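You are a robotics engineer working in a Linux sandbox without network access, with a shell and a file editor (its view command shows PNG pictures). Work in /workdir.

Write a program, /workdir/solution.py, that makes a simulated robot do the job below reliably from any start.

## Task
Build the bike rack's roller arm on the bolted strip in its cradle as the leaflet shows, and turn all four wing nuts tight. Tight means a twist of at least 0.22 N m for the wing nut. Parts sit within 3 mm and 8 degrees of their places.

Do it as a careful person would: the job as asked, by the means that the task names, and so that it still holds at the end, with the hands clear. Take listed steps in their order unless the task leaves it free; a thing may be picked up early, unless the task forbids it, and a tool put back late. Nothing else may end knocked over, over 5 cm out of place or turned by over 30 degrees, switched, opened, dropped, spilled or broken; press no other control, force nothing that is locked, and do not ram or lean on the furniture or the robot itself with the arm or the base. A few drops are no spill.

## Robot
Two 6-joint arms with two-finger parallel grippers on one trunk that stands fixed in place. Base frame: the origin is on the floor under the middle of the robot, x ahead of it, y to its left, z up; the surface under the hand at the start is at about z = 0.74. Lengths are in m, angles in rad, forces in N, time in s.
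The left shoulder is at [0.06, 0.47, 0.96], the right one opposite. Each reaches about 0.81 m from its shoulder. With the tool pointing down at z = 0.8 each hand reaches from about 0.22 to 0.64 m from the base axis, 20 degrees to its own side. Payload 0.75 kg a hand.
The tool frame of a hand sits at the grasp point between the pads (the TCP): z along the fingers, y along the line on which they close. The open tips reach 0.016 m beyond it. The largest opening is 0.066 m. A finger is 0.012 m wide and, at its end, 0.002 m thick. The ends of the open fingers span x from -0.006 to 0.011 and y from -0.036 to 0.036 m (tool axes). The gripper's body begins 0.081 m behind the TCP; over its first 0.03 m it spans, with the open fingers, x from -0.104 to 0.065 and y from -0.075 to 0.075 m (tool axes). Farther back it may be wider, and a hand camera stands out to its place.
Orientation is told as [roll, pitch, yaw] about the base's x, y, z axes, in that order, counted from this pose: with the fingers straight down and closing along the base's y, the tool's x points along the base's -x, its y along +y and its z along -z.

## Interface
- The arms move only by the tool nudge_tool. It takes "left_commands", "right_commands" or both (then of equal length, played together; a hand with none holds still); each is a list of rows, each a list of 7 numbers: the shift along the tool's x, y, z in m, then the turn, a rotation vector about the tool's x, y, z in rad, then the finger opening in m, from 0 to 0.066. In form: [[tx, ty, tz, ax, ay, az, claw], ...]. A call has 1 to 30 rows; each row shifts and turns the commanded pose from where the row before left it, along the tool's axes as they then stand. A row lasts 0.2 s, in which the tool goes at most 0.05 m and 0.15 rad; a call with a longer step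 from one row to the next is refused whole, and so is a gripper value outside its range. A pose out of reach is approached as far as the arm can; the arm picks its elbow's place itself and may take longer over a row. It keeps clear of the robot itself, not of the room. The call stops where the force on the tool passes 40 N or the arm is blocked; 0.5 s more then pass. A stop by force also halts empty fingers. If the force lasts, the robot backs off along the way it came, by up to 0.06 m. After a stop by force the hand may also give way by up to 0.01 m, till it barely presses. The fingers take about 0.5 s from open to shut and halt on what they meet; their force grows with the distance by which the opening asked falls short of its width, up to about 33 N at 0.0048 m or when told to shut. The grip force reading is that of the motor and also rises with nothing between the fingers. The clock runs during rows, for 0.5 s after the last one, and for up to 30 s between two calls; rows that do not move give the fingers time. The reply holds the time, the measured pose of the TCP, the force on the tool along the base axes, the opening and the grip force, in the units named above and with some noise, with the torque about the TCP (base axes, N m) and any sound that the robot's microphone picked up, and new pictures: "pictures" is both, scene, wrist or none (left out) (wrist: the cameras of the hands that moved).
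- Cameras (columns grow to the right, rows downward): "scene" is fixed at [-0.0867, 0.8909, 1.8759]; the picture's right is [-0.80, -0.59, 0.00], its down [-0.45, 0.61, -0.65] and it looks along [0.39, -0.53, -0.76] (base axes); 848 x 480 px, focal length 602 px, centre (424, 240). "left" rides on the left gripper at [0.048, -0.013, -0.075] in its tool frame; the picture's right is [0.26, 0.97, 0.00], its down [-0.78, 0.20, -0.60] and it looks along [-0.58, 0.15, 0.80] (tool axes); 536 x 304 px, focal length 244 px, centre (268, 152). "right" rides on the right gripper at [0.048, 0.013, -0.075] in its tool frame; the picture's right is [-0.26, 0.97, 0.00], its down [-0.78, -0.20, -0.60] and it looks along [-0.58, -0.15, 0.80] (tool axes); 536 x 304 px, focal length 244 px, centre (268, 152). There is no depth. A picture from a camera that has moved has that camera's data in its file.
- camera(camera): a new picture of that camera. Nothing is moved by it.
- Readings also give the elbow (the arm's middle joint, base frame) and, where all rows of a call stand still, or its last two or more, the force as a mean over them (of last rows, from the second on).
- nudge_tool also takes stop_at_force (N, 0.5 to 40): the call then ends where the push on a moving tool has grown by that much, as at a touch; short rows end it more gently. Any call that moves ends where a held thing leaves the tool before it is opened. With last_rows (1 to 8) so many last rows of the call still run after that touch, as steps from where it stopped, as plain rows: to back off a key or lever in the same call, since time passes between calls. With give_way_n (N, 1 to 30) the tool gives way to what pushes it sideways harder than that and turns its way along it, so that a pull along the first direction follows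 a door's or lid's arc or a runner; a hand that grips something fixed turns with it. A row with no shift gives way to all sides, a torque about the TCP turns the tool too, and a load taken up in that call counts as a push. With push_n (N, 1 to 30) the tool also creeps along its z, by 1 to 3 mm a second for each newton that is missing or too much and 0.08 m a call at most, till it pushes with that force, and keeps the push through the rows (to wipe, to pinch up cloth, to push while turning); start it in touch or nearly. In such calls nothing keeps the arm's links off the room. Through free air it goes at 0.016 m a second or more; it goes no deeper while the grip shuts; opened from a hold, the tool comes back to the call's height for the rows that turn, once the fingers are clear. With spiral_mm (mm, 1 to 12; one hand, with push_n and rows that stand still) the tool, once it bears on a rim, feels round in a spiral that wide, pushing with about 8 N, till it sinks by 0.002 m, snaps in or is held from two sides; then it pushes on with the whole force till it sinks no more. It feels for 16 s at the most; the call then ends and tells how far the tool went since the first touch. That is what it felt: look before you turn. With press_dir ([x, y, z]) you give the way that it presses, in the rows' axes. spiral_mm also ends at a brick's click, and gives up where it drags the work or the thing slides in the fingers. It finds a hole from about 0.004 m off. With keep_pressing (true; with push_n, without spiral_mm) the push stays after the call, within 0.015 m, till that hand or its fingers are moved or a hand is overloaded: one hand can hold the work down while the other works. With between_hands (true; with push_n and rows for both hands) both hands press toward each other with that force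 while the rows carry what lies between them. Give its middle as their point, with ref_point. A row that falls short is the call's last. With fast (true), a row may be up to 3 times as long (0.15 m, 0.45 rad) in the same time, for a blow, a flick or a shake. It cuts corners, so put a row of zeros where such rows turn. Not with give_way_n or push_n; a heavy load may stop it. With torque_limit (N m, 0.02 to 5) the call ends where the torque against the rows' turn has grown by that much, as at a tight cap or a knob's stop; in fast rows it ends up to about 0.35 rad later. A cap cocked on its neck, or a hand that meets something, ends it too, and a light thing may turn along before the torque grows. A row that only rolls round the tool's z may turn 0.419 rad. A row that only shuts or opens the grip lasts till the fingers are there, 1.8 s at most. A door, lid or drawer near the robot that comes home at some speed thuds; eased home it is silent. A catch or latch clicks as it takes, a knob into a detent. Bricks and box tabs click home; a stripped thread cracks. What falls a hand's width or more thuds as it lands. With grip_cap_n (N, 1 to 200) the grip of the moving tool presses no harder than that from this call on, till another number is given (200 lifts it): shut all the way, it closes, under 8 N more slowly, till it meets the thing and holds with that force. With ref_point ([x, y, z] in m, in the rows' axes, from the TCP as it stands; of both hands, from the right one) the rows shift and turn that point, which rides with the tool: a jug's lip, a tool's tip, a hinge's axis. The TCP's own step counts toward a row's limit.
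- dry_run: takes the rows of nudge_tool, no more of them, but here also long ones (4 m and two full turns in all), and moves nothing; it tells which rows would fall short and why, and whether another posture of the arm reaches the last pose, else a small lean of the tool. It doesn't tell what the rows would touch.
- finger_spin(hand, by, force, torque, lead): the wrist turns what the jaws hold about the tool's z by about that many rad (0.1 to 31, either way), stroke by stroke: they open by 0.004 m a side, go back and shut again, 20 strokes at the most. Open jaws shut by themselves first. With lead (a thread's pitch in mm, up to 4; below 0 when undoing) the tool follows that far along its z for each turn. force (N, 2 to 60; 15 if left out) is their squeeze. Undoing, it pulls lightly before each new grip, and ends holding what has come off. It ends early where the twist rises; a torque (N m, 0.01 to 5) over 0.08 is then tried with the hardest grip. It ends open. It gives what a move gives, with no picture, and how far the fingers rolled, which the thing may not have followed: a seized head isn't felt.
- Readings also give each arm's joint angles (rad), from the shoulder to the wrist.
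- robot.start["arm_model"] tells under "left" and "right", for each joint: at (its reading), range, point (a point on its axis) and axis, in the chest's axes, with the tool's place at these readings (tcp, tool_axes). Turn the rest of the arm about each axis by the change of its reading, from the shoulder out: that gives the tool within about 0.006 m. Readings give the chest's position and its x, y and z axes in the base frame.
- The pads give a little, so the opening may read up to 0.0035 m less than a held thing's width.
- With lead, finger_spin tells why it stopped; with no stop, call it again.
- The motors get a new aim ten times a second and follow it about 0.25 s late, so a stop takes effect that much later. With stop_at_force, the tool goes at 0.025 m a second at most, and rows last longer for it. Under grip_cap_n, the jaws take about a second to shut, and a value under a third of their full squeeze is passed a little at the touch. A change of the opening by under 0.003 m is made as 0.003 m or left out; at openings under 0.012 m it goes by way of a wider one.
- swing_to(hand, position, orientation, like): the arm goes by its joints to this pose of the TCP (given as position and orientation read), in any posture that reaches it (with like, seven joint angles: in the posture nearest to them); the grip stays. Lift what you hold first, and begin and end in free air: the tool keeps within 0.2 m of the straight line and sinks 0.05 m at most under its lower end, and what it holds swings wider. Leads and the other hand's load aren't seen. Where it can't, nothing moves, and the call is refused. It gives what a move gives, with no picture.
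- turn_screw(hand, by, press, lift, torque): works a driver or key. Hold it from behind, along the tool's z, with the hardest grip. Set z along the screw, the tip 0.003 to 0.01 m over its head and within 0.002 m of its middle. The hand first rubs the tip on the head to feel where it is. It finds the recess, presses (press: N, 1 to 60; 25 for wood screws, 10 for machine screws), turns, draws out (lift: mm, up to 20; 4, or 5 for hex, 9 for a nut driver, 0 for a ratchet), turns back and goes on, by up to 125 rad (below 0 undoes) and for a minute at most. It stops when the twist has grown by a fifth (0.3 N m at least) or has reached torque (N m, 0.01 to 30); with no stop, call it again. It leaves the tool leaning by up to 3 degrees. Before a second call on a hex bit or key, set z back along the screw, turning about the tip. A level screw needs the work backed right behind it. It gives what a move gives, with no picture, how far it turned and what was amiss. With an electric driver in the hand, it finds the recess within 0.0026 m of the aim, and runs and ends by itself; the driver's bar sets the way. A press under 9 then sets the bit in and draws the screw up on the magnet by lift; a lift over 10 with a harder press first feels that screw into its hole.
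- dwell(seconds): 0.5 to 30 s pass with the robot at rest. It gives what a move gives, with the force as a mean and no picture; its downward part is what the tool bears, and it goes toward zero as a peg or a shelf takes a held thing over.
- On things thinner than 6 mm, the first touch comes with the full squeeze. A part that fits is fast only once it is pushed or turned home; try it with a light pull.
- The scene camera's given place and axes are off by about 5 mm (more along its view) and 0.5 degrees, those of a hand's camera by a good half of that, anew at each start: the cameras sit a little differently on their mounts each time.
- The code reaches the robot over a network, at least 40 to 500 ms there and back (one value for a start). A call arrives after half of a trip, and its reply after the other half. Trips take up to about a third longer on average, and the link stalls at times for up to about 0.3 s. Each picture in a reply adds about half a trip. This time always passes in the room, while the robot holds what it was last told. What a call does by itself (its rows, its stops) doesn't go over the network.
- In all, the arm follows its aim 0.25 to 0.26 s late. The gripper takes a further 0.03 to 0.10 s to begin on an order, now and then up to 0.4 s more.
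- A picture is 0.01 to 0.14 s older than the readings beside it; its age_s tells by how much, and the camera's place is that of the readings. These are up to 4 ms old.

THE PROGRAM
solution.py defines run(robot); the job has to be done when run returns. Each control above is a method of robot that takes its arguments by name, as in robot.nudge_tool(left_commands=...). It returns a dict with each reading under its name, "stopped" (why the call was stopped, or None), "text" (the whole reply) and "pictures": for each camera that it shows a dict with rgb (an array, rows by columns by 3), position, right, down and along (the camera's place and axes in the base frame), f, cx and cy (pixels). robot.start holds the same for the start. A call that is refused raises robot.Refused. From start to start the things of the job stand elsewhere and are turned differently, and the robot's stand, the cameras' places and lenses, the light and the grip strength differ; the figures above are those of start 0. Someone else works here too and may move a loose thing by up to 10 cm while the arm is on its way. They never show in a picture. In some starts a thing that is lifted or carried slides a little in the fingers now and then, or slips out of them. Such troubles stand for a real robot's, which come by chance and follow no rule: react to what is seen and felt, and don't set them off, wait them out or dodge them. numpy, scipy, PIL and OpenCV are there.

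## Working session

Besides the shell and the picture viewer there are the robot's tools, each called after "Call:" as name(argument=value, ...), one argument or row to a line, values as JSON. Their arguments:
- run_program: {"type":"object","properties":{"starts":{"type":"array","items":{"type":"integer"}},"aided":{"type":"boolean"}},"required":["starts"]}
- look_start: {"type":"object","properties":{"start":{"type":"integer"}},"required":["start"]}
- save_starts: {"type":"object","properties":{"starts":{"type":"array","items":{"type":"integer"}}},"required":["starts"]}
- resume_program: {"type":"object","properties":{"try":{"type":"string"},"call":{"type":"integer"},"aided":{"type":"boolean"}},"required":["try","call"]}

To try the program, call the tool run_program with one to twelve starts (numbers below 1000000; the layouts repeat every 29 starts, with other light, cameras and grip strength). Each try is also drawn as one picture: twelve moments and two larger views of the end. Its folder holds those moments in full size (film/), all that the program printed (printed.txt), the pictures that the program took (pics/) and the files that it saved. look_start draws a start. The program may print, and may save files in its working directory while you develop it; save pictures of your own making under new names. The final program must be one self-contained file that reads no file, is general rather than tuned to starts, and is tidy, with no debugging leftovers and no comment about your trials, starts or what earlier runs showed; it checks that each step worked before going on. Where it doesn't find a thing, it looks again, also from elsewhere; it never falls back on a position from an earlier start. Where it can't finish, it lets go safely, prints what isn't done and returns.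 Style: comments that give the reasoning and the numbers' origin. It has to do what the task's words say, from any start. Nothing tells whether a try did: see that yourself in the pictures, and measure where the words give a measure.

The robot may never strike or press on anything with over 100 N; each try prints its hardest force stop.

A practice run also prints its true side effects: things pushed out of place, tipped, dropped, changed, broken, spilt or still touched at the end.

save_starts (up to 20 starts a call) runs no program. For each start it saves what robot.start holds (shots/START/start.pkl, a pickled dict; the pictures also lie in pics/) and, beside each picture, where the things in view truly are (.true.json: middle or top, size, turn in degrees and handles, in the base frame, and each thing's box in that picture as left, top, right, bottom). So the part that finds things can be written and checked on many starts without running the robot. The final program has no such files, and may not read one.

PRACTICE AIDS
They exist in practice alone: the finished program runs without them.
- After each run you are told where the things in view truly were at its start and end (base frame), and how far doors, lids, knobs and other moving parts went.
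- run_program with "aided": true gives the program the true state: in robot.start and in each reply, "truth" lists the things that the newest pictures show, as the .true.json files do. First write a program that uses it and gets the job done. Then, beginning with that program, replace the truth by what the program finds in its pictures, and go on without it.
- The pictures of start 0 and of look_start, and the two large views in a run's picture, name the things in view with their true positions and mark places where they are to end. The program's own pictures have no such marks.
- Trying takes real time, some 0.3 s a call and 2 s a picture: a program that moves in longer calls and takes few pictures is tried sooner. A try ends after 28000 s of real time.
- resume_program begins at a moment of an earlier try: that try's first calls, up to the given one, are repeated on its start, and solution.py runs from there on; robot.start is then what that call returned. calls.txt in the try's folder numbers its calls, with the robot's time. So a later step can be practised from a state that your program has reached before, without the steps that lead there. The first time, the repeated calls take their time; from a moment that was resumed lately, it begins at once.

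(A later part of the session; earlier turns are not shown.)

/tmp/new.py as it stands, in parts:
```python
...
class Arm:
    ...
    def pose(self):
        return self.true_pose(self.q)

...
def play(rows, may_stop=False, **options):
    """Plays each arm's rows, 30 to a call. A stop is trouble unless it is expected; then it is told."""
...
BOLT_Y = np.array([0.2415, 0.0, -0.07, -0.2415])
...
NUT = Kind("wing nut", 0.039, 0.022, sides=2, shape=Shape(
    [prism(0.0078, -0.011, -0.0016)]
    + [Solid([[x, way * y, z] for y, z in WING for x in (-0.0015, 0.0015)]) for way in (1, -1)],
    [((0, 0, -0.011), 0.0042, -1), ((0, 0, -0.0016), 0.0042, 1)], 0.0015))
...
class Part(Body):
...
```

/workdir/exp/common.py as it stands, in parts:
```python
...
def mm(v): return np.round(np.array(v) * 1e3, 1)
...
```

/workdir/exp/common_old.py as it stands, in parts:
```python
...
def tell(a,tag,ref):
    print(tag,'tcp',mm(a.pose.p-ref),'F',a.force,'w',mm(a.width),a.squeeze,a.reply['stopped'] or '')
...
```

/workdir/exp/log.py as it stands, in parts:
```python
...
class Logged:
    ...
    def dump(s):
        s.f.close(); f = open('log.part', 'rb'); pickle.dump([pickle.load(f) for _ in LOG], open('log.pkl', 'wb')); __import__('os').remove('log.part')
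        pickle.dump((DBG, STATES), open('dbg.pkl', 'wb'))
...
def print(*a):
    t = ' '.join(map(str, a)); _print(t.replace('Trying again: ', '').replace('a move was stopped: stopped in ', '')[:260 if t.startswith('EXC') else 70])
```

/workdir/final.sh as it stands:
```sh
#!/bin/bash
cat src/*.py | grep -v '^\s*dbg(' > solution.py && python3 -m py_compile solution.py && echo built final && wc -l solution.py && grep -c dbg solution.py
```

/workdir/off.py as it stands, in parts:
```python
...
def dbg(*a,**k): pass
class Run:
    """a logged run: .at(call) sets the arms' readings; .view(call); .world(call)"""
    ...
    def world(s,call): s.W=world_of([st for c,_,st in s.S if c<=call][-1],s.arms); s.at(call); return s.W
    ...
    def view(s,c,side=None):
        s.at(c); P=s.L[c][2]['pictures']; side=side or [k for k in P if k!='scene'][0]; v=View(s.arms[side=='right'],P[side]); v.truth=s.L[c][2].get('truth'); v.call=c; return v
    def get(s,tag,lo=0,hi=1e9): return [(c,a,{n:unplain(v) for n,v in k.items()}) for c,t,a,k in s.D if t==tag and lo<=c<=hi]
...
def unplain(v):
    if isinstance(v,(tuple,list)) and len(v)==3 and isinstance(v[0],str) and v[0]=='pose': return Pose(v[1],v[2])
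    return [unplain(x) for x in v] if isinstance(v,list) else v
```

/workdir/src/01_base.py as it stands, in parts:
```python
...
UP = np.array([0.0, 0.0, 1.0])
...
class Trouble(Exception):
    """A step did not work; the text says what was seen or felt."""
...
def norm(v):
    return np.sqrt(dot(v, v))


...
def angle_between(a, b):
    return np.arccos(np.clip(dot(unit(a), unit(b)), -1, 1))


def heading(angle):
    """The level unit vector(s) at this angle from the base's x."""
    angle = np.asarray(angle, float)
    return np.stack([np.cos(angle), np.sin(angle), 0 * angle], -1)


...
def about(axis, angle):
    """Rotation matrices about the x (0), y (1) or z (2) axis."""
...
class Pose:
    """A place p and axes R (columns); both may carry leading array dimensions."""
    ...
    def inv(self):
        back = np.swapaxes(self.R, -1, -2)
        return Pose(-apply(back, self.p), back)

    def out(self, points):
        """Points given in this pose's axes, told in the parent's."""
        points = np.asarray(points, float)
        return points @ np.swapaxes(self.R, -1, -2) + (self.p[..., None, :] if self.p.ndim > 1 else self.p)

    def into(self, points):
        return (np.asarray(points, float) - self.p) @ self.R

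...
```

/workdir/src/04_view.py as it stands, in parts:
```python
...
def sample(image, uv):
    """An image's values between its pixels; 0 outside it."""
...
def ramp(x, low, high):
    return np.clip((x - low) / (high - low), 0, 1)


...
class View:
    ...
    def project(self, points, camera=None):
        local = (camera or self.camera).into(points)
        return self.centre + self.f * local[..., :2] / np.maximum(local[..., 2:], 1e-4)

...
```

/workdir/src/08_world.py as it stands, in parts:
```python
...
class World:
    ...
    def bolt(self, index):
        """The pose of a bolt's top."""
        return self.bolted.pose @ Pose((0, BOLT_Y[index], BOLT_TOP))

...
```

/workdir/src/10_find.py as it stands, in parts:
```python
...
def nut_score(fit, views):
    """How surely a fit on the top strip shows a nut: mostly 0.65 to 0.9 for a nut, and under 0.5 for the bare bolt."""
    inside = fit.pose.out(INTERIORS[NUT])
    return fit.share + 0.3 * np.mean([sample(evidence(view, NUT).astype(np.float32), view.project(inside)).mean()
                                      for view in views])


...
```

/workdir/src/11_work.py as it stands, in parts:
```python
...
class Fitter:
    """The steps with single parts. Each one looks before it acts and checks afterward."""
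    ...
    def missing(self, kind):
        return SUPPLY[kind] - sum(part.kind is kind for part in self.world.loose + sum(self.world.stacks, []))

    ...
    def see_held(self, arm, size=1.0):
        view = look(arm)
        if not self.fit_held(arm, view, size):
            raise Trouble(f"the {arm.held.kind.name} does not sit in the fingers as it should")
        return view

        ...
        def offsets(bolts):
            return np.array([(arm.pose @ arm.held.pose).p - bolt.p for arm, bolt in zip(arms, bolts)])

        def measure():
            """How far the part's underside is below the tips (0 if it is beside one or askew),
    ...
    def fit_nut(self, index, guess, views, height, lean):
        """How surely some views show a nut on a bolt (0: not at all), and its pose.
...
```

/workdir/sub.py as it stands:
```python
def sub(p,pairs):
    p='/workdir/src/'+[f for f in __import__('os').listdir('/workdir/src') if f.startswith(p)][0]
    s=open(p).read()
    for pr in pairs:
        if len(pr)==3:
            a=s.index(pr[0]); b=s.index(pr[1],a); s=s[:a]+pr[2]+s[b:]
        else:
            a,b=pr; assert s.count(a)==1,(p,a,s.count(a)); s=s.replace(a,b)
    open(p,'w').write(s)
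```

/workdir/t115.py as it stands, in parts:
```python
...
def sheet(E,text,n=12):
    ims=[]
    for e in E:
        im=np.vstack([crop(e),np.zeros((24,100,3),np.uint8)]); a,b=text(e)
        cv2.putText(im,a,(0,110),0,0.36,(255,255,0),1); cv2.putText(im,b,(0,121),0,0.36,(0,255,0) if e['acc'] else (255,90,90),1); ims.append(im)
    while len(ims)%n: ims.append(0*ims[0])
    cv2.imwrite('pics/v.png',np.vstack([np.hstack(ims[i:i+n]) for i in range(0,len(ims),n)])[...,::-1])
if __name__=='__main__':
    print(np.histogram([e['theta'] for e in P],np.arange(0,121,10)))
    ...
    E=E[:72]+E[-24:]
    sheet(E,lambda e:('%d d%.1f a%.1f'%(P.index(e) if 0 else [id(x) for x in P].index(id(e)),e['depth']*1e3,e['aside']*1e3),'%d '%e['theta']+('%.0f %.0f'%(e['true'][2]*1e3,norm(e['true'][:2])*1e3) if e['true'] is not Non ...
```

View /workdir/pics/v.png

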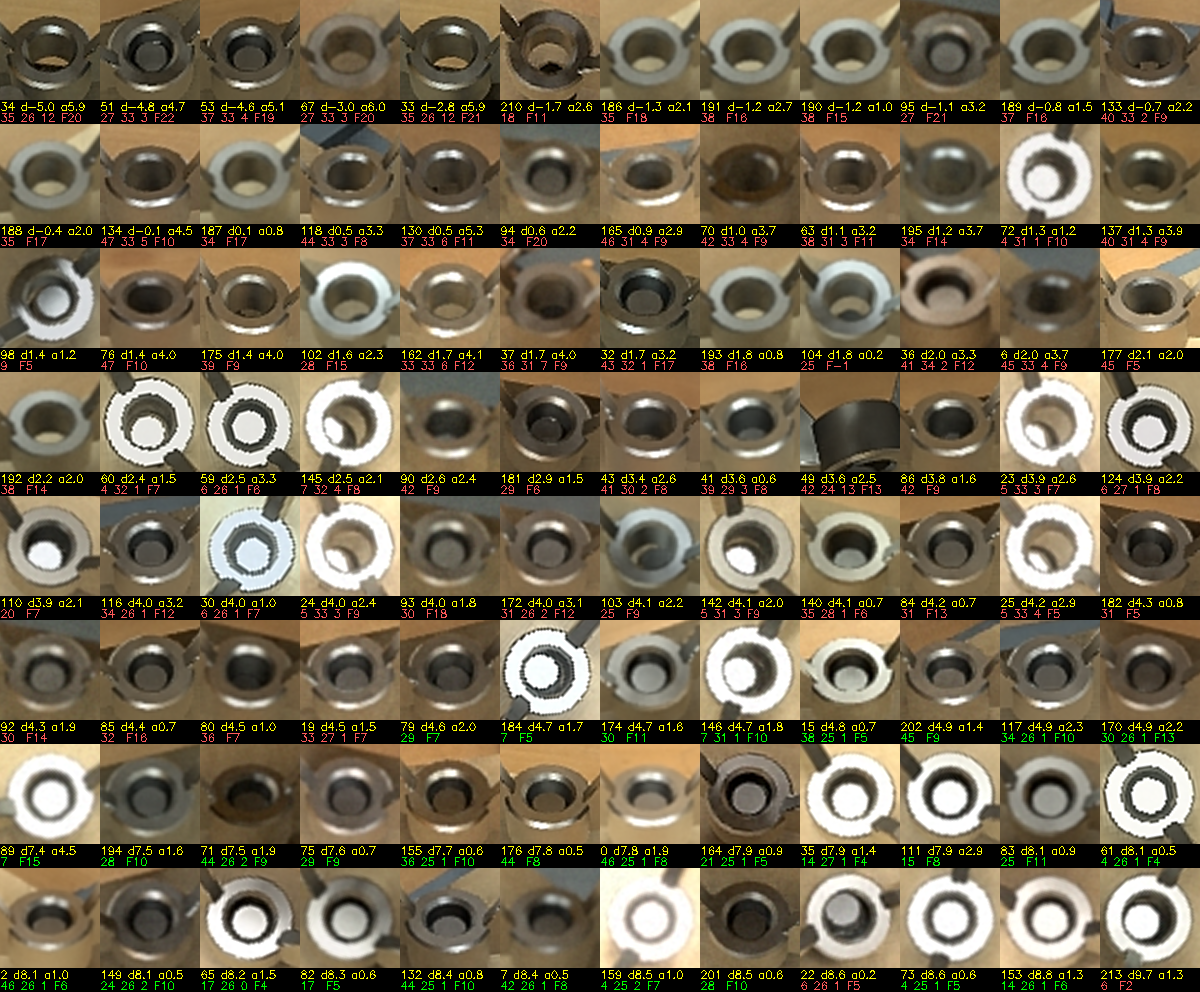

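```bash
cd /workdir; sed -n 70,134p src/04_view.py | grep -n "light" ; cat > t116.py <<'E'
from t115 import *
import sys
def end_in_hole(view,nut,deep=0.003,reach=0.0012,ri=0.0025,ro=0.0037,full=False):
    eye=nut.into(view.camera.p)
    ring=heading(np.arange(32)*np.pi/16)
    steps=np.arange(-0.003,0.00301,0.0003)
    centres=np.array([(x,y,-0.0016-deep) for x in steps for y in steps if np.hypot(x,y)<=reach+1e-6])
    inner,outer=(centres[:,None]+r*ring for r in (ri,ro))
    at=lambda p: p+(eye-p)*(deep/(eye[2]-p[...,2:]))
    seen=(norm(at(outer)[...,:2])<0.0042)&(norm(at(inner)[...,:2])<0.0042)
    shade=lambda p: np.log(sample(view.smooth,view.project(nut.out(p))).mean(-1)+0.03)
    step=ramp(shade(inner)-shade(outer),-0.3,0.3)*2-1
    score=(step*seen).sum(1)/np.maximum(seen.sum(1),10)
    k=score.argmax()
    return (score[k],centres[k],seen[k].sum()) if full else score[k]
if __name__=='__main__':
    for e in P:
        e['s'],e['at'],e['n']=end_in_hole(e['v'],e['N'],full=True)
    E=sorted([e for e in P if e['theta']<62],key=lambda e:e['s']); print(len(E),np.histogram([e['s'] for e in E],np.arange(-0.5,1.01,0.1))[0])
    lo=int(sys.argv[1]); E=E[lo:lo+108]
    sheet(E,lambda e:('%d d%.1f a%.1f'%([id(x) for x in P].index(id(e)),e['depth']*1e3,e['aside']*1e3),'%.2f %d '%(e['s'],e['theta'])+('%.0f'%(e['true'][2]*1e3) if e['true'] is not None else '')))
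E
python3 t116.py 0
```

```text
6:    light = property(lambda self: self.tints[2].astype(np.float32))
46:        blue, green, light = log[..., 2] - log[..., 0], log[..., 1] - log[..., 0], log[..., 1]
47:        wood = (self.free > 0) & (blue > -1.3) & (blue < -0.45) & (green > -0.5) & (light > 3.5)
51:        blue, green, light = (x - np.median(x[wood]) for x in (blue, green, light))
53:        return blue, green - 0.42 * blue, light
56:        return ramp(self.blue, 0.45, 0.75) * ramp(-self.light, -0.35, -0.15)
59:        return ramp(self.light, 0.22, 0.4) * ramp(self.blue, 0.14, 0.27) * ramp(-self.blue, -0.72, -0.6)
208 [ 1  5  5  2  3  5  9  6  5  2  5  2  4 13 31]
```

View /workdir/pics/v.png

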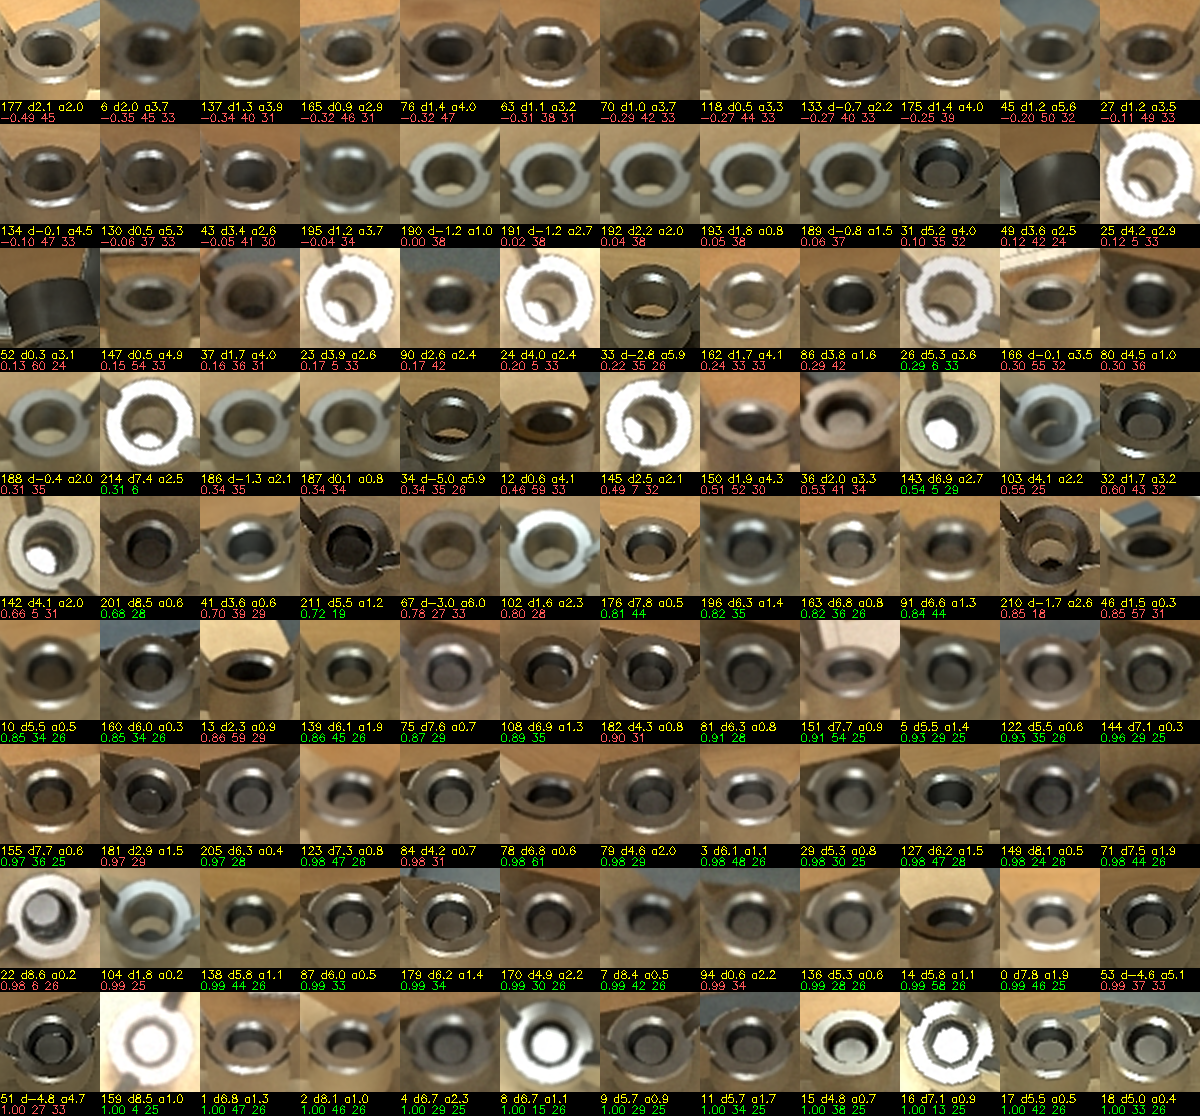

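```bash
cd /workdir; cat > t117.py <<'E'
from t115 import *
def feat(view,nut,deep=0.003,reach=0.0012,ri=0.0025,ro=0.0037,span=0.3):
    eye=nut.into(view.camera.p)
    ring=heading(np.arange(32)*np.pi/16)
    steps=np.arange(-0.003,0.00301,0.0003)
    centres=np.array([(x,y,-0.0016-deep) for x in steps for y in steps if np.hypot(x,y)<=reach+1e-6])
    inner,outer=(centres[:,None]+r*ring for r in (ri,ro))
    at=lambda p: p+(eye-p)*(deep/(eye[2]-p[...,2:]))
    seen=(norm(at(outer)[...,:2])<0.0042)&(norm(at(inner)[...,:2])<0.0042)
    col=lambda p: np.log(sample(view.smooth,view.project(nut.out(p)))+0.03)
    I,O=col(inner),col(outer)
    step=ramp(I.mean(-1)-O.mean(-1),-span,span)*2-1
    score=(step*seen).sum(1)/np.maximum(seen.sum(1),10)
    k=score.argmax(); m=seen[k]
    top=col(0.006*ring-0.0016*UP)
    return score[k],np.median(O[k][m].mean(-1))-np.median(top.mean(-1)),np.median((I[k][:,0]-I[k][:,2])[m])-np.median(top[:,0]-top[:,2]),np.median((O[k][:,0]-O[k][:,2])[m])-np.median(top[:,0]-top[:,2])
for i,e in enumerate(P):
    e['i']=i; e['s'],e['dark'],e['red'],e['red2']=feat(e['v'],e['N'])
E=sorted([e for e in P if e['s']>0.5 and (not e['acc'] or (e['true'] is not None and e['true'][2]>0.028))],key=lambda e:e['dark'])
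G=[e for e in P if e['acc'] and e['true'] is not None and e['true'][2]<0.028]
for n in('s','dark','red','red2'): print(n,np.percentile([e[n] for e in G],[0,2,10,50,90,98,100]).round(2))
print([(e['i'],int(e['theta']),round(float(e['s']),2)) for e in P if e['theta']>55])
sheet(E,lambda e:('%d d%.1f s%.2f'%(e['i'],e['depth']*1e3,e['s']),'%.1f %.2f %d '%(e['dark'],e['red'],e['theta'])+('%.0f'%(e['true'][2]*1e3) if e['true'] is not None else '')))
E
python3 t117.py 2>&1 | grep -v Warn
```

```text
  return _methods._mean(a, axis=axis, dtype=dtype,
  ret = ret.dtype.type(ret / rcount)
s [0.82 0.85 0.96 1.   1.   1.   1.  ]
dark [-2.   -1.95 -1.41 -0.76 -0.6  -0.48 -0.39]
red [-0.3  -0.21 -0.14 -0.06  0.    0.01  0.03]
red2 [-0.26 -0.25 -0.16 -0.05  0.13  0.23  0.28]
[(12, 59, 0.41), (13, 59, 0.83), (14, 58, 0.99), (46, 57, 0.84), (50, 68, 0.0), (52, 60, 0.13), (54, 63, 0.19), (55, 82, 0.0), (78, 61, 0.97), (96, 68, 0.08), (97, 90, 0.0), (166, 55, 0.29), (167, 55, 1.0), (203, 65, 0.78), (204, 65, 0.9)]
```

View /workdir/pics/v.png

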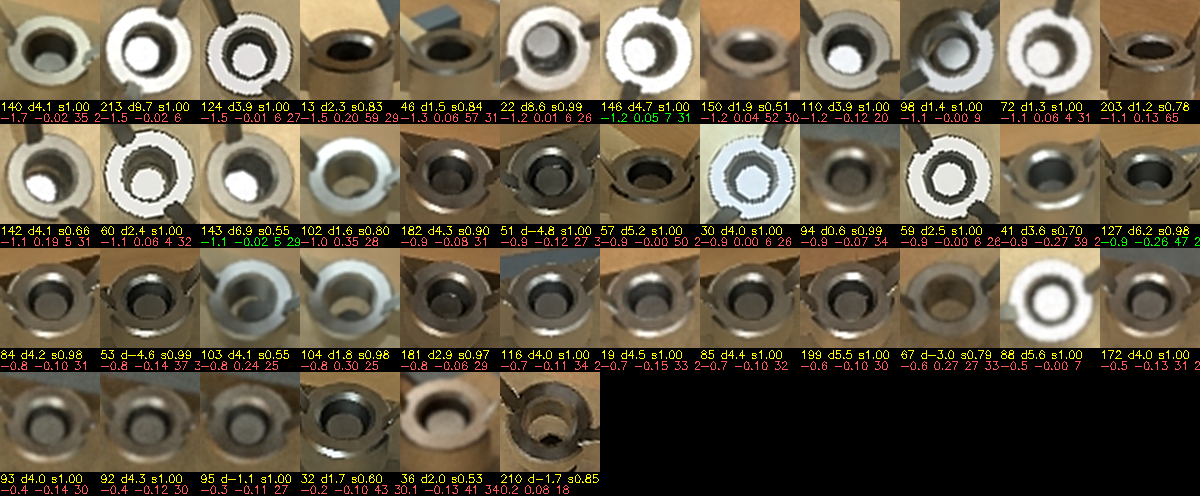

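```bash
cd /workdir; grep -n "def nut_score" -A14 src/10_find.py; grep -n "SURE_NUT" src/*.py | head -3; cat > t118.py <<'E'
# collects the checks of released nuts
from off import *
import sys,os
part=int(sys.argv[1]); out=[]
for d in sorted(glob.glob('runs/04[34]_*'))[part::2]:
    R=Run(d[5:]); last=None; lastc=-1
    pics=[c for c,(n,kw,rep) in enumerate(R.L) if rep.get('pictures') and c]
    for j,(c,t,a,k) in enumerate(R.D):
        if t=='nut' and a[1]==1:
            prev=[(cc,tt) for cc,tt,aa,kk in R.D[:j] if tt!='nut' or cc!=c][-1]
            direct=prev[1]=='pressed' and c-prev[0]<9; seek=prev==(c,'bolt')
            if not(direct or seek): continue
            vc=c
            if seek:
                nb=sum(1 for cc,tt,aa,kk in R.D[:j] if cc==c and tt=='bolt'); two=[p for p in pics if p<=c][-2:]
                vc=two[min(nb,2)-1]
            W=R.world(c); v=R.view(vc); arm=v.arm; nut=unplain(k['now']); T=R.L[c][2].get('truth') or []
            tn=[np.array(x['centre']) for x in T if x['name']=='wing nut']; ts=[x for x in T if x['name']=='top strip']; true=None; idx=a[0]
            if tn and ts:
                s=ts[0]; n=min(tn,key=lambda p:norm(p-nut.p)); y=np.radians(s['yaw']+90)
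                true=about(2,-y)@(n-np.array(s['centre']))-[0,BOLT_Y[idx],0]
            out.append(dict(run=d[5:],c=c,vc=vc,idx=idx,score=k['score'],share=k['share'],off=nut.p-unplain(k['was']).p,nut=(nut.p,nut.R),true=true,nxt='nut' if k['score']>0.55 else '',seek=seek,
                            side=arm.side,error=arm.error.copy(),mount=(arm.mount.p,arm.mount.R),pic=R.L[vc][2]['pictures'][arm.side],rep={n:x for n,x in R.L[vc][2].items() if n not in('pictures','truth')}))
    del R
pickle.dump(out,open('cache/seat%d.pkl'%part,'wb')); print(len(out))
E
(python3 t118.py 0 & python3 t118.py 1; wait)
sed -e 's/press%d/seat%d/' -e '/^if __name__/,$d' t115.py > t119.py; sed -n '/^def feat/,/return score/p' t117.py >> t119.py; cat >> t119.py <<'E'
import warnings; warnings.simplefilter('ignore')
if __name__=='__main__':
    for i,e in enumerate(P):
        e['i']=i; e['s'],e['dark'],e['red'],e['red2']=feat(e['v'],e['N'])
    E=sorted([e for e in P if e['score']>0.55],key=lambda e:e['s']); print(len(E),np.histogram([e['theta'] for e in E],np.arange(0,121,10))[0])
    print(np.percentile([e['red'] for e in E if e['s']>.8],[0,2,10,50,90,98,100]).round(2))
    E=E[:48]+[e for e in E[48:] if e['run'][-3:] in('129','134') and e['c']>1300 or abs(e['red']+.1)>.2]
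    sheet(E,lambda e:('%s %d %.2f'%(e['run'][-3:],e['c'],e['score']),'%.2f %.2f %d '%(e['s'],e['red'],e['theta'])+('%.0f'%(e['true'][2]*1e3) if e['true'] is not None else '')))
E
python3 t119.py
```

```text
34:def nut_score(fit, views):
35-    """How surely a fit on the top strip shows a nut: mostly 0.65 to 0.9 for a nut, and under 0.5 for the bare bolt."""
36-    inside = fit.pose.out(INTERIORS[NUT])
37-    return fit.share + 0.3 * np.mean([sample(evidence(view, NUT).astype(np.float32), view.project(inside)).mean()
38-                                      for view in views])
39-
40-
41-def usual_turns(kind):
42-    """The axes with which a part is mostly met."""
43-    if kind is NUT:
44-        # Upright or on its head; on a wing's edge; on the side of its hub and one wing;
45-        # on its hub and both wing tips, also over an edge.
46-        return [yaw @ about(1, tilt) for yaw in YAWS[:6] for tilt in (0, np.pi)] + [
47-            yaw @ about(1, tilt) @ about(2, roll) for yaw in YAWS
48-            for tilt, roll in ((0.8, np.pi / 2), (np.pi / 2, -0.33), (np.pi / 2, 0.33), (2.04, 0), (2.4, 0))]
src/10_find.py:31:SURE_NUT = 0.64         # a bare bolt with a loose nut against it scores up to 0.6
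src/11_work.py:442:            if best > SURE_NUT:
src/11_work.py:455:            seated, place = score > SURE_NUT, np.r_[pose.p[:2], place[2]]
63
68
110 [19  6 49 25  8  1  1  1  0  0  0  0]
[-0.15 -0.14 -0.12 -0.06 -0.    0.    0.01]
```

View /workdir/pics/v.png

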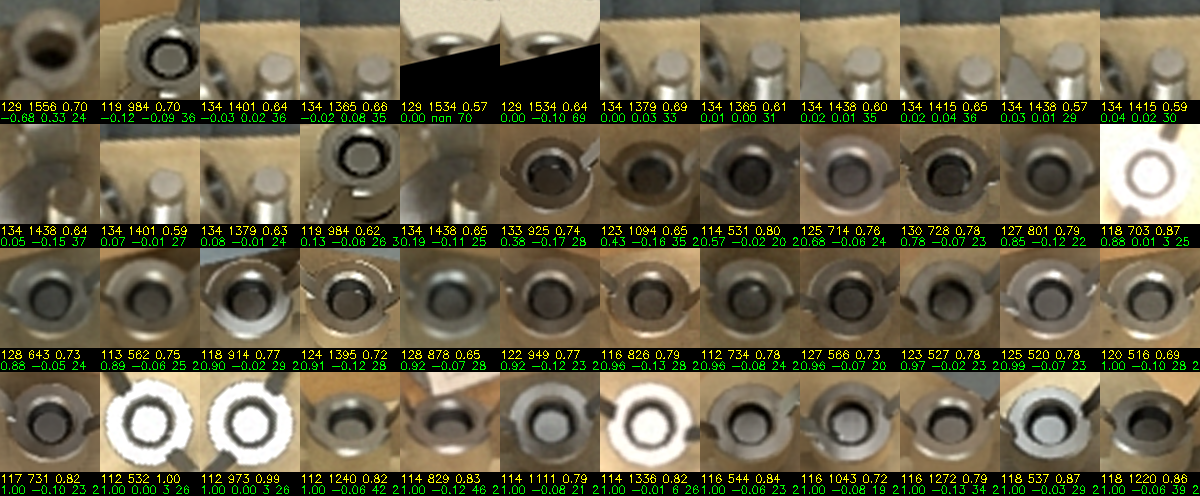

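```bash
cd /workdir; cat > t120.py <<'E'
from t119 import *
for i,e in enumerate(P):
    e['i']=i; e['s'],e['dark'],e['red'],e['red2']=feat(e['v'],e['N'])
E=[e for e in P if e['seek'] and e['run'][-3:] not in('134',)]
for e in E: print(e['run'],e['c'],e['vc'],'score %.2f s %.2f red %.2f th %d dist %.0f'%(e['score'],e['s'],e['red'],e['theta'],1e3*norm(e['v'].camera.p-e['N'].p)),mm(e['off']),None if e['true'] is None else mm(e['true']))
print(np.percentile([norm(e['v'].camera.p-e['N'].p) for e in P if not e['seek']],[0,50,100]))
E
python3 t120.py; grep -n "def look_pose" -A16 src/*.py
```

```text
043_start119 949 946 score 0.89 s 1.00 red -0.10 th 28 dist 167 [ 0.8 -1.   2.9] [ 0.2  0.5 32. ]
043_start119 984 981 score 0.48 s 0.29 red -0.14 th 31 dist 167 [ 2.3 -0.5  2.2] [ 3.2 -1.5 31. ]
043_start119 984 981 score 0.62 s 0.13 red -0.06 th 26 dist 169 [-1.3  3.6 -0.7] [ 3.2 -1.5 31. ]
043_start119 984 981 score 0.70 s -0.12 red -0.09 th 36 dist 170 [3.8 3.6 0.3] [ 3.2 -1.5 31. ]
043_start119 1005 1002 score 0.83 s 1.00 red -0.02 th 30 dist 174 [-1.6  0.4 -0.1] [-1.  -1.5 30. ]
044_start129 1556 1553 score 0.44 s 0.44 red -0.15 th 26 dist 162 [ 4.2 -0.2  3.1] None
044_start129 1556 1553 score 0.48 s 0.49 red -0.18 th 15 dist 163 [ 0.4  1.4 -0.3] None
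044_start129 1556 1553 score 0.70 s -0.68 red 0.33 th 24 dist 165 [7.7 4.4 0.2] None
044_start129 1578 1575 score 0.33 s 0.02 red -0.04 th 23 dist 167 [ 1.7 -0.1  1.2] None
044_start129 1578 1575 score 0.42 s 0.04 red -0.03 th 21 dist 167 [ 1.5 -0.1  1. ] None
044_start129 1578 1575 score 0.49 s -0.06 red -0.11 th 21 dist 165 [-2.5 -3.2  1.4] None
044_start129 1578 1578 score 0.45 s 0.05 red -0.02 th 22 dist 172 [ 3.  -0.1  0.9] None
044_start129 1578 1578 score 0.47 s 0.15 red -0.09 th 31 dist 173 [ 3.5 -2.7 -1.2] None
044_start129 1578 1578 score 0.45 s 0.20 red -0.03 th 22 dist 173 [ 4.4 -1.9 -1.2] None
044_start135 1215 1212 score 0.60 s 1.00 red -0.04 th 38 dist 168 [1.4 0.2 1.6] None
044_start135 1215 1212 score 0.89 s 1.00 red -0.04 th 28 dist 168 [ 0.7 -0.   1.4] None
[0.1046 0.1203 0.1332]
src/10_find.py:216:def look_pose(arm, target, facing, distance, tilt, lowest=0.925):
src/10_find.py-217-    """A tool pose that shows a point clear of the fingers, which is 19 degrees from the middle of the picture.
src/10_find.py-218-    The tool leans outward as far as its reach needs; unless told otherwise, it stays above the bolts."""
src/10_find.py-219-    ray = arm.mount.R @ unit([0, -0.336, 1])
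src/10_find.py-220-    outward = np.cross(unit((target - arm.shoulder) * [1, 1, 0]), UP)
src/10_find.py-221-    for lean in np.arange(0, 0.7, 0.05):
src/10_find.py-222-        tool = turn(lean * outward) @ about(2, facing) @ about(1, -tilt) @ TOOL_DOWN
src/10_find.py-223-        pose = Pose(target - tool @ (distance * ray + arm.mount.p), tool)
src/10_find.py-224-        if arm.room(pose) > 0.02 and pose.p[2] > lowest:
src/10_find.py-225-            return pose
src/10_find.py-226-    return None
src/10_find.py-227-
src/10_find.py-228-
src/10_find.py-229-# Viewpoints of the left arm (the right one's are mirrored): x, y, and the hand's facing and tilt. While nothing is
src/10_find.py-230-# known, they are the tool's places, higher than the leaflet; their many wrist poses tell the wrist's offsets apart.
src/10_find.py-231-FIRST_LOOKS = ((0.3, 0.22, 0, 0), (0.42, 0.22, 0, 0), (0.46, 0.42, 0, 0.2),
src/10_find.py-232-               (0.33, 0.48, -0.9, 0), (0.45, 0.45, -1.57, 0), (0.4, 0.2, 1.2, 0))
```

```bash
cd /workdir; python3 - <<'E'
from sub import sub
sub('07',[("""NUT_FOOT = np.array([0, 0, -NUT.length / 2])
""","""NUT_FOOT, NUT_MOUTH = np.array([0, 0, -NUT.length / 2]), np.array([0, 0, -0.0016])     # the two ends of its hole
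""")])
sub('10',[("""def usual_turns(kind):
""","""def end_in_hole(view, nut):
    \"\"\"How plainly (up to 1) a bolt's end shows in the hole of a nut with this pose. On the thread's start, that is
    a steel disc of 3.1 mm radius, 1 to 3 mm down, with a dark gap round it. None if the view is too flat to tell.\"\"\"
    mouth, ring = nut @ Pose(NUT_MOUTH), heading(np.arange(32) * np.pi / 16)
    eye, steps = mouth.into(view.camera.p), np.linspace(-0.0012, 0.0012, 9)
    if angle_between(eye, UP) > 0.9:
        return None
    middles = np.array([(x, y, z) for x in steps for y in steps for z in (-0.003, -0.0015) if np.hypot(x, y) < 0.00121])
    rings = middles[:, None] + np.multiply.outer([0.0025, 0.0037], ring)[:, None]
    seen = (norm((rings - rings[..., 2:] / eye[2] * eye)[..., :2]) < 0.0042).all(0)
    (disc, gap), top = (np.log(sample(view.smooth, view.project(mouth.out(points))) + 0.03)
                        for points in (rings, 0.006 * ring))
    plain = (np.clip((disc - gap).mean(-1) / 0.3, -1, 1) * seen).sum(1) / np.maximum(seen.sum(1), 10)
    # Wood that shows through an empty hole is redder than the nut's own top.
    redness = ((disc[..., 0] - disc[..., 2]) * seen).sum(1) / np.maximum(seen.sum(1), 1)
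    return plain.max() * (redness[plain.argmax()] < np.median(top[:, 0] - top[:, 2]) + 0.08)


def usual_turns(kind):
""")])
sub('11',[("""            known = any(norm(part.pose.p - other.pose.p) < 0.015 for other in world.loose)
            if part.score > 0.3 and self.missing(kind) and not on_bolt and not known:
""","""            known = any(norm(part.pose.p - other.pose.p) < 0.015 for other in world.loose)
            built_in = any(norm(part.pose.p - other.pose.p) < 0.03
                           for other in sum(world.stacks, []) if other.kind is kind)
            if part.score > 0.3 and self.missing(kind) and not (on_bolt or known or built_in):
"""),
("""        def measure():
""","""        def measure(first):
"""),
("""            for arm in arms:
                self.see_held(arm)
            offs, tilt = offsets(bolts),""","""            views = [self.see_held(arm) for arm in arms]
            offs, tilt = offsets(bolts),"""),
("""            # A nut has under 2 mm of play. One that seems farther off may hang on the tip's flank,
            # and must be deeper to count.
            depth -= 0.0022 * ramp(aside, 0.002, 0.003) * (kind is NUT)
            return depth * (aside < 0.005 and tilt < 0.25), offs * [1, 1, 0]
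""","""            depth = self.nut_depth(views[0], depth, aside, first) if kind is NUT else depth * (aside < 0.005)
            return depth * (tilt < 0.25), offs * [1, 1, 0]
"""),
("""            depth, offs = measure()
            if 0.002""","""            depth, offs = measure(True)
            if 0.002"""),
("""                depth, offs = measure()
""","""                depth, offs = measure(False)
"""),
("""    def thread(self, hands, indices, tool_axes):
""","""    @staticmethod
    def nut_depth(view, depth, aside, first):
        \"\"\"How far a held nut has gone onto its bolt. The arm's readings give `depth` and `aside` to 3 mm only,
        so a look into the hole overrules them: 7 mm stand for on, 3 mm for in need of another push.\"\"\"
        nut = view.tool @ view.arm.held.pose
        plain = end_in_hole(view, nut)
        dbg("hole", plain=-9.0 if plain is None else plain)
        if plain is not None and plain > 0.8:
            # From straight above, the end shows in the hole even before the nut is down.
            unsure = first and depth < 0.0045 and angle_between(view.camera.p - nut.p, nut.z) < 0.3
            return 0.003 if unsure else 0.007
        # A nut has under 2 mm of play. One that seems farther off may hang on the tip's flank,
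        # and must be deeper to count.
        depth = (depth - 0.0022 * ramp(aside, 0.002, 0.003)) * (aside < 0.005)
        return min(depth, 0.003) if plain is not None and plain < 0.4 else depth

    def thread(self, hands, indices, tool_axes):
"""),
("""    def fit_nut(self, index, guess, views, height, lean):
        \"\"\"How surely some views show a nut on a bolt (0: not at all), and its pose.
        `height` and `lean` tell how unsure those are.\"\"\"
""","""    def fit_nut(self, index, guess, views, height, lean, fresh=False):
        \"\"\"How surely some views show a nut on a bolt (0: not at all), and its pose. `height` and `lean` tell how
        unsure those are. A `fresh` nut may have fallen beside the bolt, so it must show the bolt's end in its hole.\"\"\"
"""),
("""            score = nut_score(fit, views) * (abs(off[2]) < 0.005 and norm(off[:2]) < 0.015)
""","""            score = nut_score(fit, views) * (abs(off[2]) < 0.005 and norm(off[:2]) < 0.015)
            if fresh and (end_in_hole(views[0], fit.pose) or 0) < 0.27:
                score = 0
"""),
("""self.fit_nut(index, starts[0], [view], 0.002, 0.1)""","""self.fit_nut(index, starts[0], [view], 0.002, 0.1, fresh=True)"""),
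("""        searches = 0
        for _ in range(25):
""","""        searches = lost = 0
        for _ in range(25):
"""),
("""                dbg("trouble", str(trouble))
        raise Trouble(f"no {kind.name}""","""                dbg("trouble", str(trouble))
                lost = lost + 1 if self.cradle_lost else 0
                if lost > 3:
                    break
        raise Trouble(f"no {kind.name}"""),
])
E
cat > t121.py <<'E'
import t115,t119
from off import *
import warnings
class H: pass
for e in t115.P:
    v=e['v']; e['s']=end_in_hole(v,e['N'])
    class A: held=Part(NUT,v.tool.inv()@e['N'])
    v.arm=A; e['d']=Fitter.nut_depth(v,e['depth'],e['aside'],True)*(e['tilt']<0.25)
    e['new']='on' if 0.0045<e['d']<0.0095 else 'push' if 0.002<e['d']<=0.0045 else 'off'
    d=(e['depth']-0.0022*ramp(e['aside'],0.002,0.003))*(e['aside']<0.005 and e['tilt']<.25); e['old']='on' if 0.0045<d<0.0095 else 'push' if 0.002<d<=0.0045 else 'off'
import collections
print(collections.Counter((e['old'],e['new'],'?' if e['true'] is None else 'ON' if e['true'][2]<0.0285 else 'no') for e in t115.P))
E=[e for e in t115.P if e['old']!=e['new']]; E.sort(key=lambda e:e['new'])
t115.sheet(E,lambda e:('%s %d %s>%s'%(e['run'][-3:],e['c'],e['old'][:2],e['new'][:2]),'%.2f %d '%(e['s'],e['theta'])+('%.0f'%(e['true'][2]*1e3) if e['true'] is not None else '')))
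S=[(round(float(end_in_hole(e['v'],e['N']) or 0),2),e['run'][-3:],e['c'],int(e['theta'])) for e in t119.P if e['score']>0.6]
print(sorted(S)[:26])
E
python3 t121.py
```

```text
Counter({('on', 'on', 'ON'): 79, ('on', 'on', '?'): 46, ('off', 'off', 'no'): 19, ('off', 'off', '?'): 15, ('push', 'push', 'no'): 11, ('push', 'on', '?'): 9, ('off', 'off', 'ON'): 6, ('push', 'on', 'ON'): 5, ('push', 'push', '?'): 5, ('off', 'on', 'no'): 4, ('off', 'on', '?'): 4, ('push', 'push', 'ON'): 3, ('on', 'on', 'no'): 3, ('off', 'on', 'ON'): 2, ('off', 'push', 'ON'): 1, ('off', 'push', 'no'): 1, ('off', 'push', '?'): 1, ('on', 'push', '?'): 1})
[(-0.13, '119', 984, 36), (0.0, '129', 1534, 69), (0.0, '129', 1556, 24), (0.0, '130', 1209, 53), (0.0, '134', 1365, 35), (0.01, '134', 1379, 33), (0.05, '134', 1401, 36), (0.05, '134', 1415, 36), (0.08, '134', 1379, 24), (0.08, '134', 1438, 35), (0.09, '134', 1365, 31), (0.09, '134', 1438, 37), (0.13, '119', 984, 26), (0.15, '134', 1438, 25), (0.4, '133', 925, 28), (0.43, '123', 1094, 35), (0.57, '114', 531, 20), (0.72, '125', 714, 24), (0.82, '130', 728, 23), (0.85, '127', 801, 22), (0.88, '118', 703, 3), (0.91, '113', 562, 25), (0.92, '118', 914, 29), (0.92, '124', 1395, 28), (0.94, '128', 643, 24), (0.95, '122', 949, 23)]
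```

View /workdir/pics/v.png

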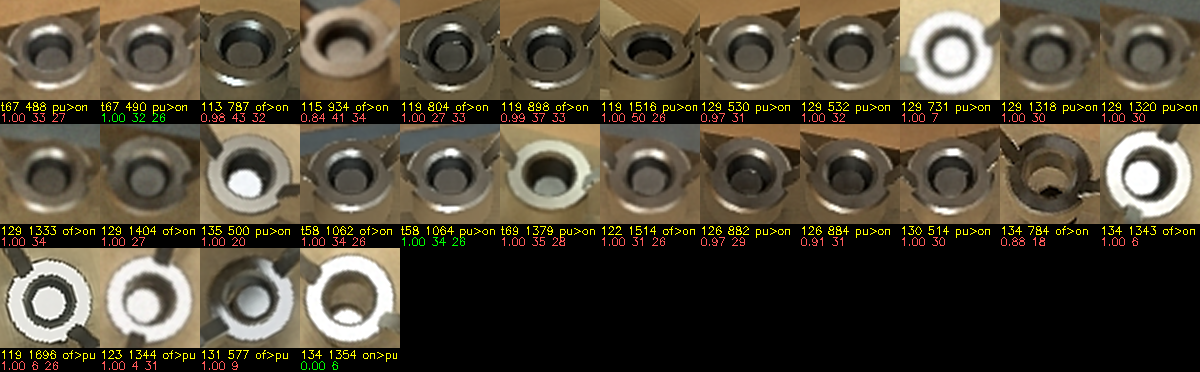

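```bash
cd /workdir; python3 - <<'E'
from sub import sub
sub('10',[("""    # Wood that shows through an empty hole is redder than the nut's own top.
    redness = ((disc[..., 0] - disc[..., 2]) * seen).sum(1) / np.maximum(seen.sum(1), 1)
    return plain.max() * (redness[plain.argmax()] < np.median(top[:, 0] - top[:, 2]) + 0.08)
""","""    best = plain.argmax()
    disc, gap = (seen[best] @ colours[best] / max(seen[best].sum(), 1) - np.median(top, 0) for colours in (disc, gap))
    # Wood that shows through an empty hole is redder than the nut's own top, and the wall round it is no darker.
    return plain[best] * (disc[0] - disc[2] < 0.08 and gap.mean() < 0)
""")])
E
python3 t121.py; cat replay.py
```

```text
Counter({('on', 'on', 'ON'): 79, ('on', 'on', '?'): 46, ('off', 'off', 'no'): 19, ('off', 'off', '?'): 16, ('push', 'push', 'no'): 11, ('push', 'on', '?'): 9, ('off', 'off', 'ON'): 6, ('push', 'on', 'ON'): 5, ('push', 'push', '?'): 5, ('off', 'on', 'no'): 4, ('push', 'push', 'ON'): 3, ('on', 'on', 'no'): 3, ('off', 'on', '?'): 3, ('off', 'on', 'ON'): 2, ('off', 'push', 'ON'): 1, ('off', 'push', 'no'): 1, ('off', 'push', '?'): 1, ('on', 'push', '?'): 1})
[(-0.13, '119', 984, 36), (0.0, '129', 1534, 69), (0.0, '129', 1556, 24), (0.0, '130', 1209, 53), (0.0, '134', 1365, 35), (0.0, '134', 1415, 36), (0.0, '134', 1438, 35), (0.01, '134', 1379, 33), (0.05, '134', 1401, 36), (0.08, '134', 1379, 24), (0.09, '134', 1365, 31), (0.09, '134', 1438, 37), (0.13, '119', 984, 26), (0.15, '134', 1438, 25), (0.4, '133', 925, 28), (0.43, '123', 1094, 35), (0.57, '114', 531, 20), (0.72, '125', 714, 24), (0.82, '130', 728, 23), (0.85, '127', 801, 22), (0.88, '118', 703, 3), (0.91, '113', 562, 25), (0.92, '118', 914, 29), (0.92, '124', 1395, 28), (0.94, '128', 643, 24), (0.95, '122',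 949, 23)]
# feeds the logged replies of a run to solution.py and tells where its commands first differ
import sys,pickle,glob,numpy as np,time
src=open(sys.argv[2] if len(sys.argv)>2 else '/workdir/solution.py').read(); G={'__name__':'sol'}; exec(compile(src,'solution.py','exec'),G)
L=pickle.load(open(glob.glob('/workdir/runs/%s/log.pkl'%sys.argv[1])[0],'rb'))
class Done(BaseException): pass
class Rb:
    start=L[0][2]; i=0; worst=0; bad=0
    class Refused(Exception): pass
    def nudge_tool(s,**kw):
        s.i+=1
        if s.i>=len(L): raise Done('log ended')
        old=L[s.i][1]
        same=set(old)==set(kw) and all(np.shape(old[k])==np.shape(kw[k]) for k in kw)
        d=max(np.abs(np.array(old[k])-kw[k]).max() for k in kw if k.endswith('commands')) if same else 9
        if d>1e-4:
            s.bad+=1; print('differs at',s.i,d)
            if s.bad>6: raise Done('diverged')
        return L[s.i][2]
r=Rb(); t=time.time()
try: G['run'](r)
except Done as e: print(e)
print(sys.argv[1],'calls',r.i,'of',len(L)-1,'time',round(time.time()-t))
```

```bash
cd /workdir; ./final.sh; (python3 replay.py 044_start133 & python3 replay.py 044_start125; wait); python3 d.py 044_start128 bolt,pressed,second,trouble 500 1500 | cut -c1-150 | head -50
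```

```text
built final
2925 solution.py
0
differs at 72 0.00010132226573802191
differs at 73 0.00010130579188532846
differs at 80 0.00031421322009379457
differs at 81 0.0009456947305735951
differs at 82 0.0009545019496803413
differs at 83 0.001157412539605928
differs at 85 0.001696384021066124
diverged
044_start133 calls 85 of 1353 time 88
differs at 83 0.00017865291513122043
differs at 84 0.00018066122129623517
differs at 88 0.0013010537260357586
Trying again: the roller does not sit in the fingers as it should.
differs at 493 0.00044520468588071446
differs at 494 0.003057086902443107
differs at 497 0.0010557280932863072
differs at 498 0.0012659472714927622
diverged
044_start125 calls 498 of 1403 time 108
519 bolt 0 score=0.50 share=0.66 count=141 now=[0.6 -2.2 -1.1][0 -0 -0]
524 second share=0.61 off=[-0.5 -0.2 0.0]
527 pressed wing nut depth=[-1.3] off=[2.1 0.2 15.3] tilt=0.02
530 bolt 0 score=0.59 share=0.65 count=151 now=[0.9 -1.2 -0.0][0 -0 -0]
534 second share=0.62 off=[-0.1 -0.5 0.0]
538 pressed wing nut depth=[0.1] off=[0.4 -0.7 13.9] tilt=0.01
542 bolt 0 score=0.65 share=0.67 count=145 now=[1.1 -2.5 -0.8][0 0 -0]
547 second share=0.62 off=[-0.4 0.4 0.1]
550 pressed wing nut depth=[-0.4] off=[2.0 0.5 14.4] tilt=0.02
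554 bolt 0 score=0.37 share=0.56 count=125 now=[0.7 -1.3 -0.7][-0 0 -0]
558 second share=0.63 off=[-0.4 -0.8 -0.0]
562 pressed wing nut depth=[-0.8] off=[1.5 0.2 14.8] tilt=0.03
565 bolt 0 score=0.58 share=0.69 count=147 now=[0.5 -1.3 -1.1][0 0 -0]
569 second share=0.63 off=[0.1 -1.1 0.0]
573 pressed wing nut depth=[-1.2] off=[0.5 -0.9 15.2] tilt=0.04
577 bolt 0 score=0.62 share=0.59 count=151 now=[1.3 -3.0 -0.9][0 0 -1]
581 second share=0.66 off=[-0.5 0.6 -0.2]
584 pressed wing nut depth=[-1.2] off=[0.1 -2.7 15.2] tilt=0.02
588 bolt 0 score=0.58 share=0.66 count=140 now=[2.4 -1.3 2.0][-0 -0 -0]
592 second share=0.65 off=[-0.9 -0.7 0.2]
596 pressed wing nut depth=[2.2] off=[-1.8 -0.9 11.8] tilt=0.01
598 pressed wing nut depth=[1.8] off=[-0.0 -0.8 12.2] tilt=0.02
599 trouble the wing nut does not go onto its bolt
630 bolt 0 score=0.51 share=0.49 count=106 now=[3.1 0.1 -0.1][0 0 -1]
634 second share=0.60 off=[-0.1 -0.0 -0.1]
638 pressed wing nut depth=[7.5] off=[1.6 0.5 6.5] tilt=0.03
797 trouble a move was stopped: stopped in row 4 (left hand): the held thing left the tool; the commanded pose is now the measured one
855 bolt 3 score=0.60 share=0.56 count=98 now=[0.6 0.6 0.7][0 -0 -0]
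860 second share=0.60 off=[1.1 0.8 -0.4]
863 pressed wing nut depth=[1.2] off=[2.9 2.2 12.8] tilt=0.09
866 bolt 3 score=0.51 share=0.50 count=112 now=[1.3 -0.6 -0.8][0 -0 0]
870 second share=0.58 off=[0.6 0.1 0.1]
873 pressed wing nut depth=[6.3] off=[-1.4 0.2 7.7] tilt=0.01
1068 bolt 1 score=0.54 share=0.65 count=110 now=[0.7 -0.1 -1.8][0 0 -0]
1072 second share=0.90 off=[-0.0 0.0 -0.5]
1076 pressed wing nut depth=[7.3] off=[1.1 0.6 6.7] tilt=0.03
1294 bolt 2 score=0.46 share=0.56 count=142 now=[0.3 0.1 -1.2][0 0 -1]
1298 second share=0.56 off=[0.4 0.1 0.2]
1301 pressed wing nut depth=[7.0] off=[2.1 1.1 7.0] tilt=0.03
```

```bash
cd /workdir; python3 d.py 044_start124 trouble | cut -c1-150; c=$(python3 d.py 044_start124 trouble | head -1 | cut -d' ' -f1); python3 d.py 044_start124 bolt,pressed,second,trouble,cradle,move,glimpse $((c-40)) $((c+90)) | cut -c1-170 | head -40
```

```text
440 trouble a bolt is not to be seen where it was
1088 trouble the fingers met something on their way to a wing nut
415 bolt 1 score=0.78 share=0.84 count=156 now=[1.7 -0.8 0.1][-0 0 -0]
415 glimpse spread=0.00
419 second share=0.77 off=[-0.6 -0.6 0.4]
422 pressed long spacer depth=[0.9] off=[4.5 -5.5 37.6] tilt=0.11
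426 bolt 1 score=0.46 share=0.65 count=85 now=[0.9 -0.7 1.3][-0 0 -0]
426 glimpse spread=0.00
429 second share=0.72 off=[0.1 -0.3 0.1]
432 pressed long spacer depth=[1.4] off=[1.8 0.7 37.1] tilt=0.00
436 bolt 1 score=0.44 share=0.47 count=100 now=[-0.7 -12.1 -0.2][0 -0 0]
436 glimpse spread=-1
438 bolt 1 score=0.44 share=0.37 count=95 now=[5.7 -13.2 0.7][-0 -0 0]
438 glimpse spread=-1
440 bolt 1 score=0.21 share=0.69 count=62 now=[0.9 -1.3 0.7][-0 0 -0]
440 glimpse spread=-1
440 trouble a bolt is not to be seen where it was
474 cradle shares=0.19 0.19 0.20 0.20 0.20 0.21 0.19 0.20 0.21 0.21 0.22 0.24 0.26 0.31 0.56 0.56 0.46 0.27 0.25 0.24 0.23 off=[-0.4 29.4 0.0]
474 move long spacer 1 left cost=1.27 at=[0.360 0.191 0.778]t12 stop=None tool=[0.361 0.188 0.799]t141
480 move long spacer 1 left cost=1.45 at=[0.367 0.192 0.778]t0 stop=None tool=[0.367 0.189 0.799]t135
497 bolt 1 score=0.50 share=0.74 count=147 now=[0.6 0.3 0.0][-0 -0 -0]
497 glimpse spread=0.00
500 second share=0.72 off=[-0.3 -0.2 0.2]
504 pressed long spacer depth=[16.1] off=[0.2 -0.4 22.4] tilt=0.00
```

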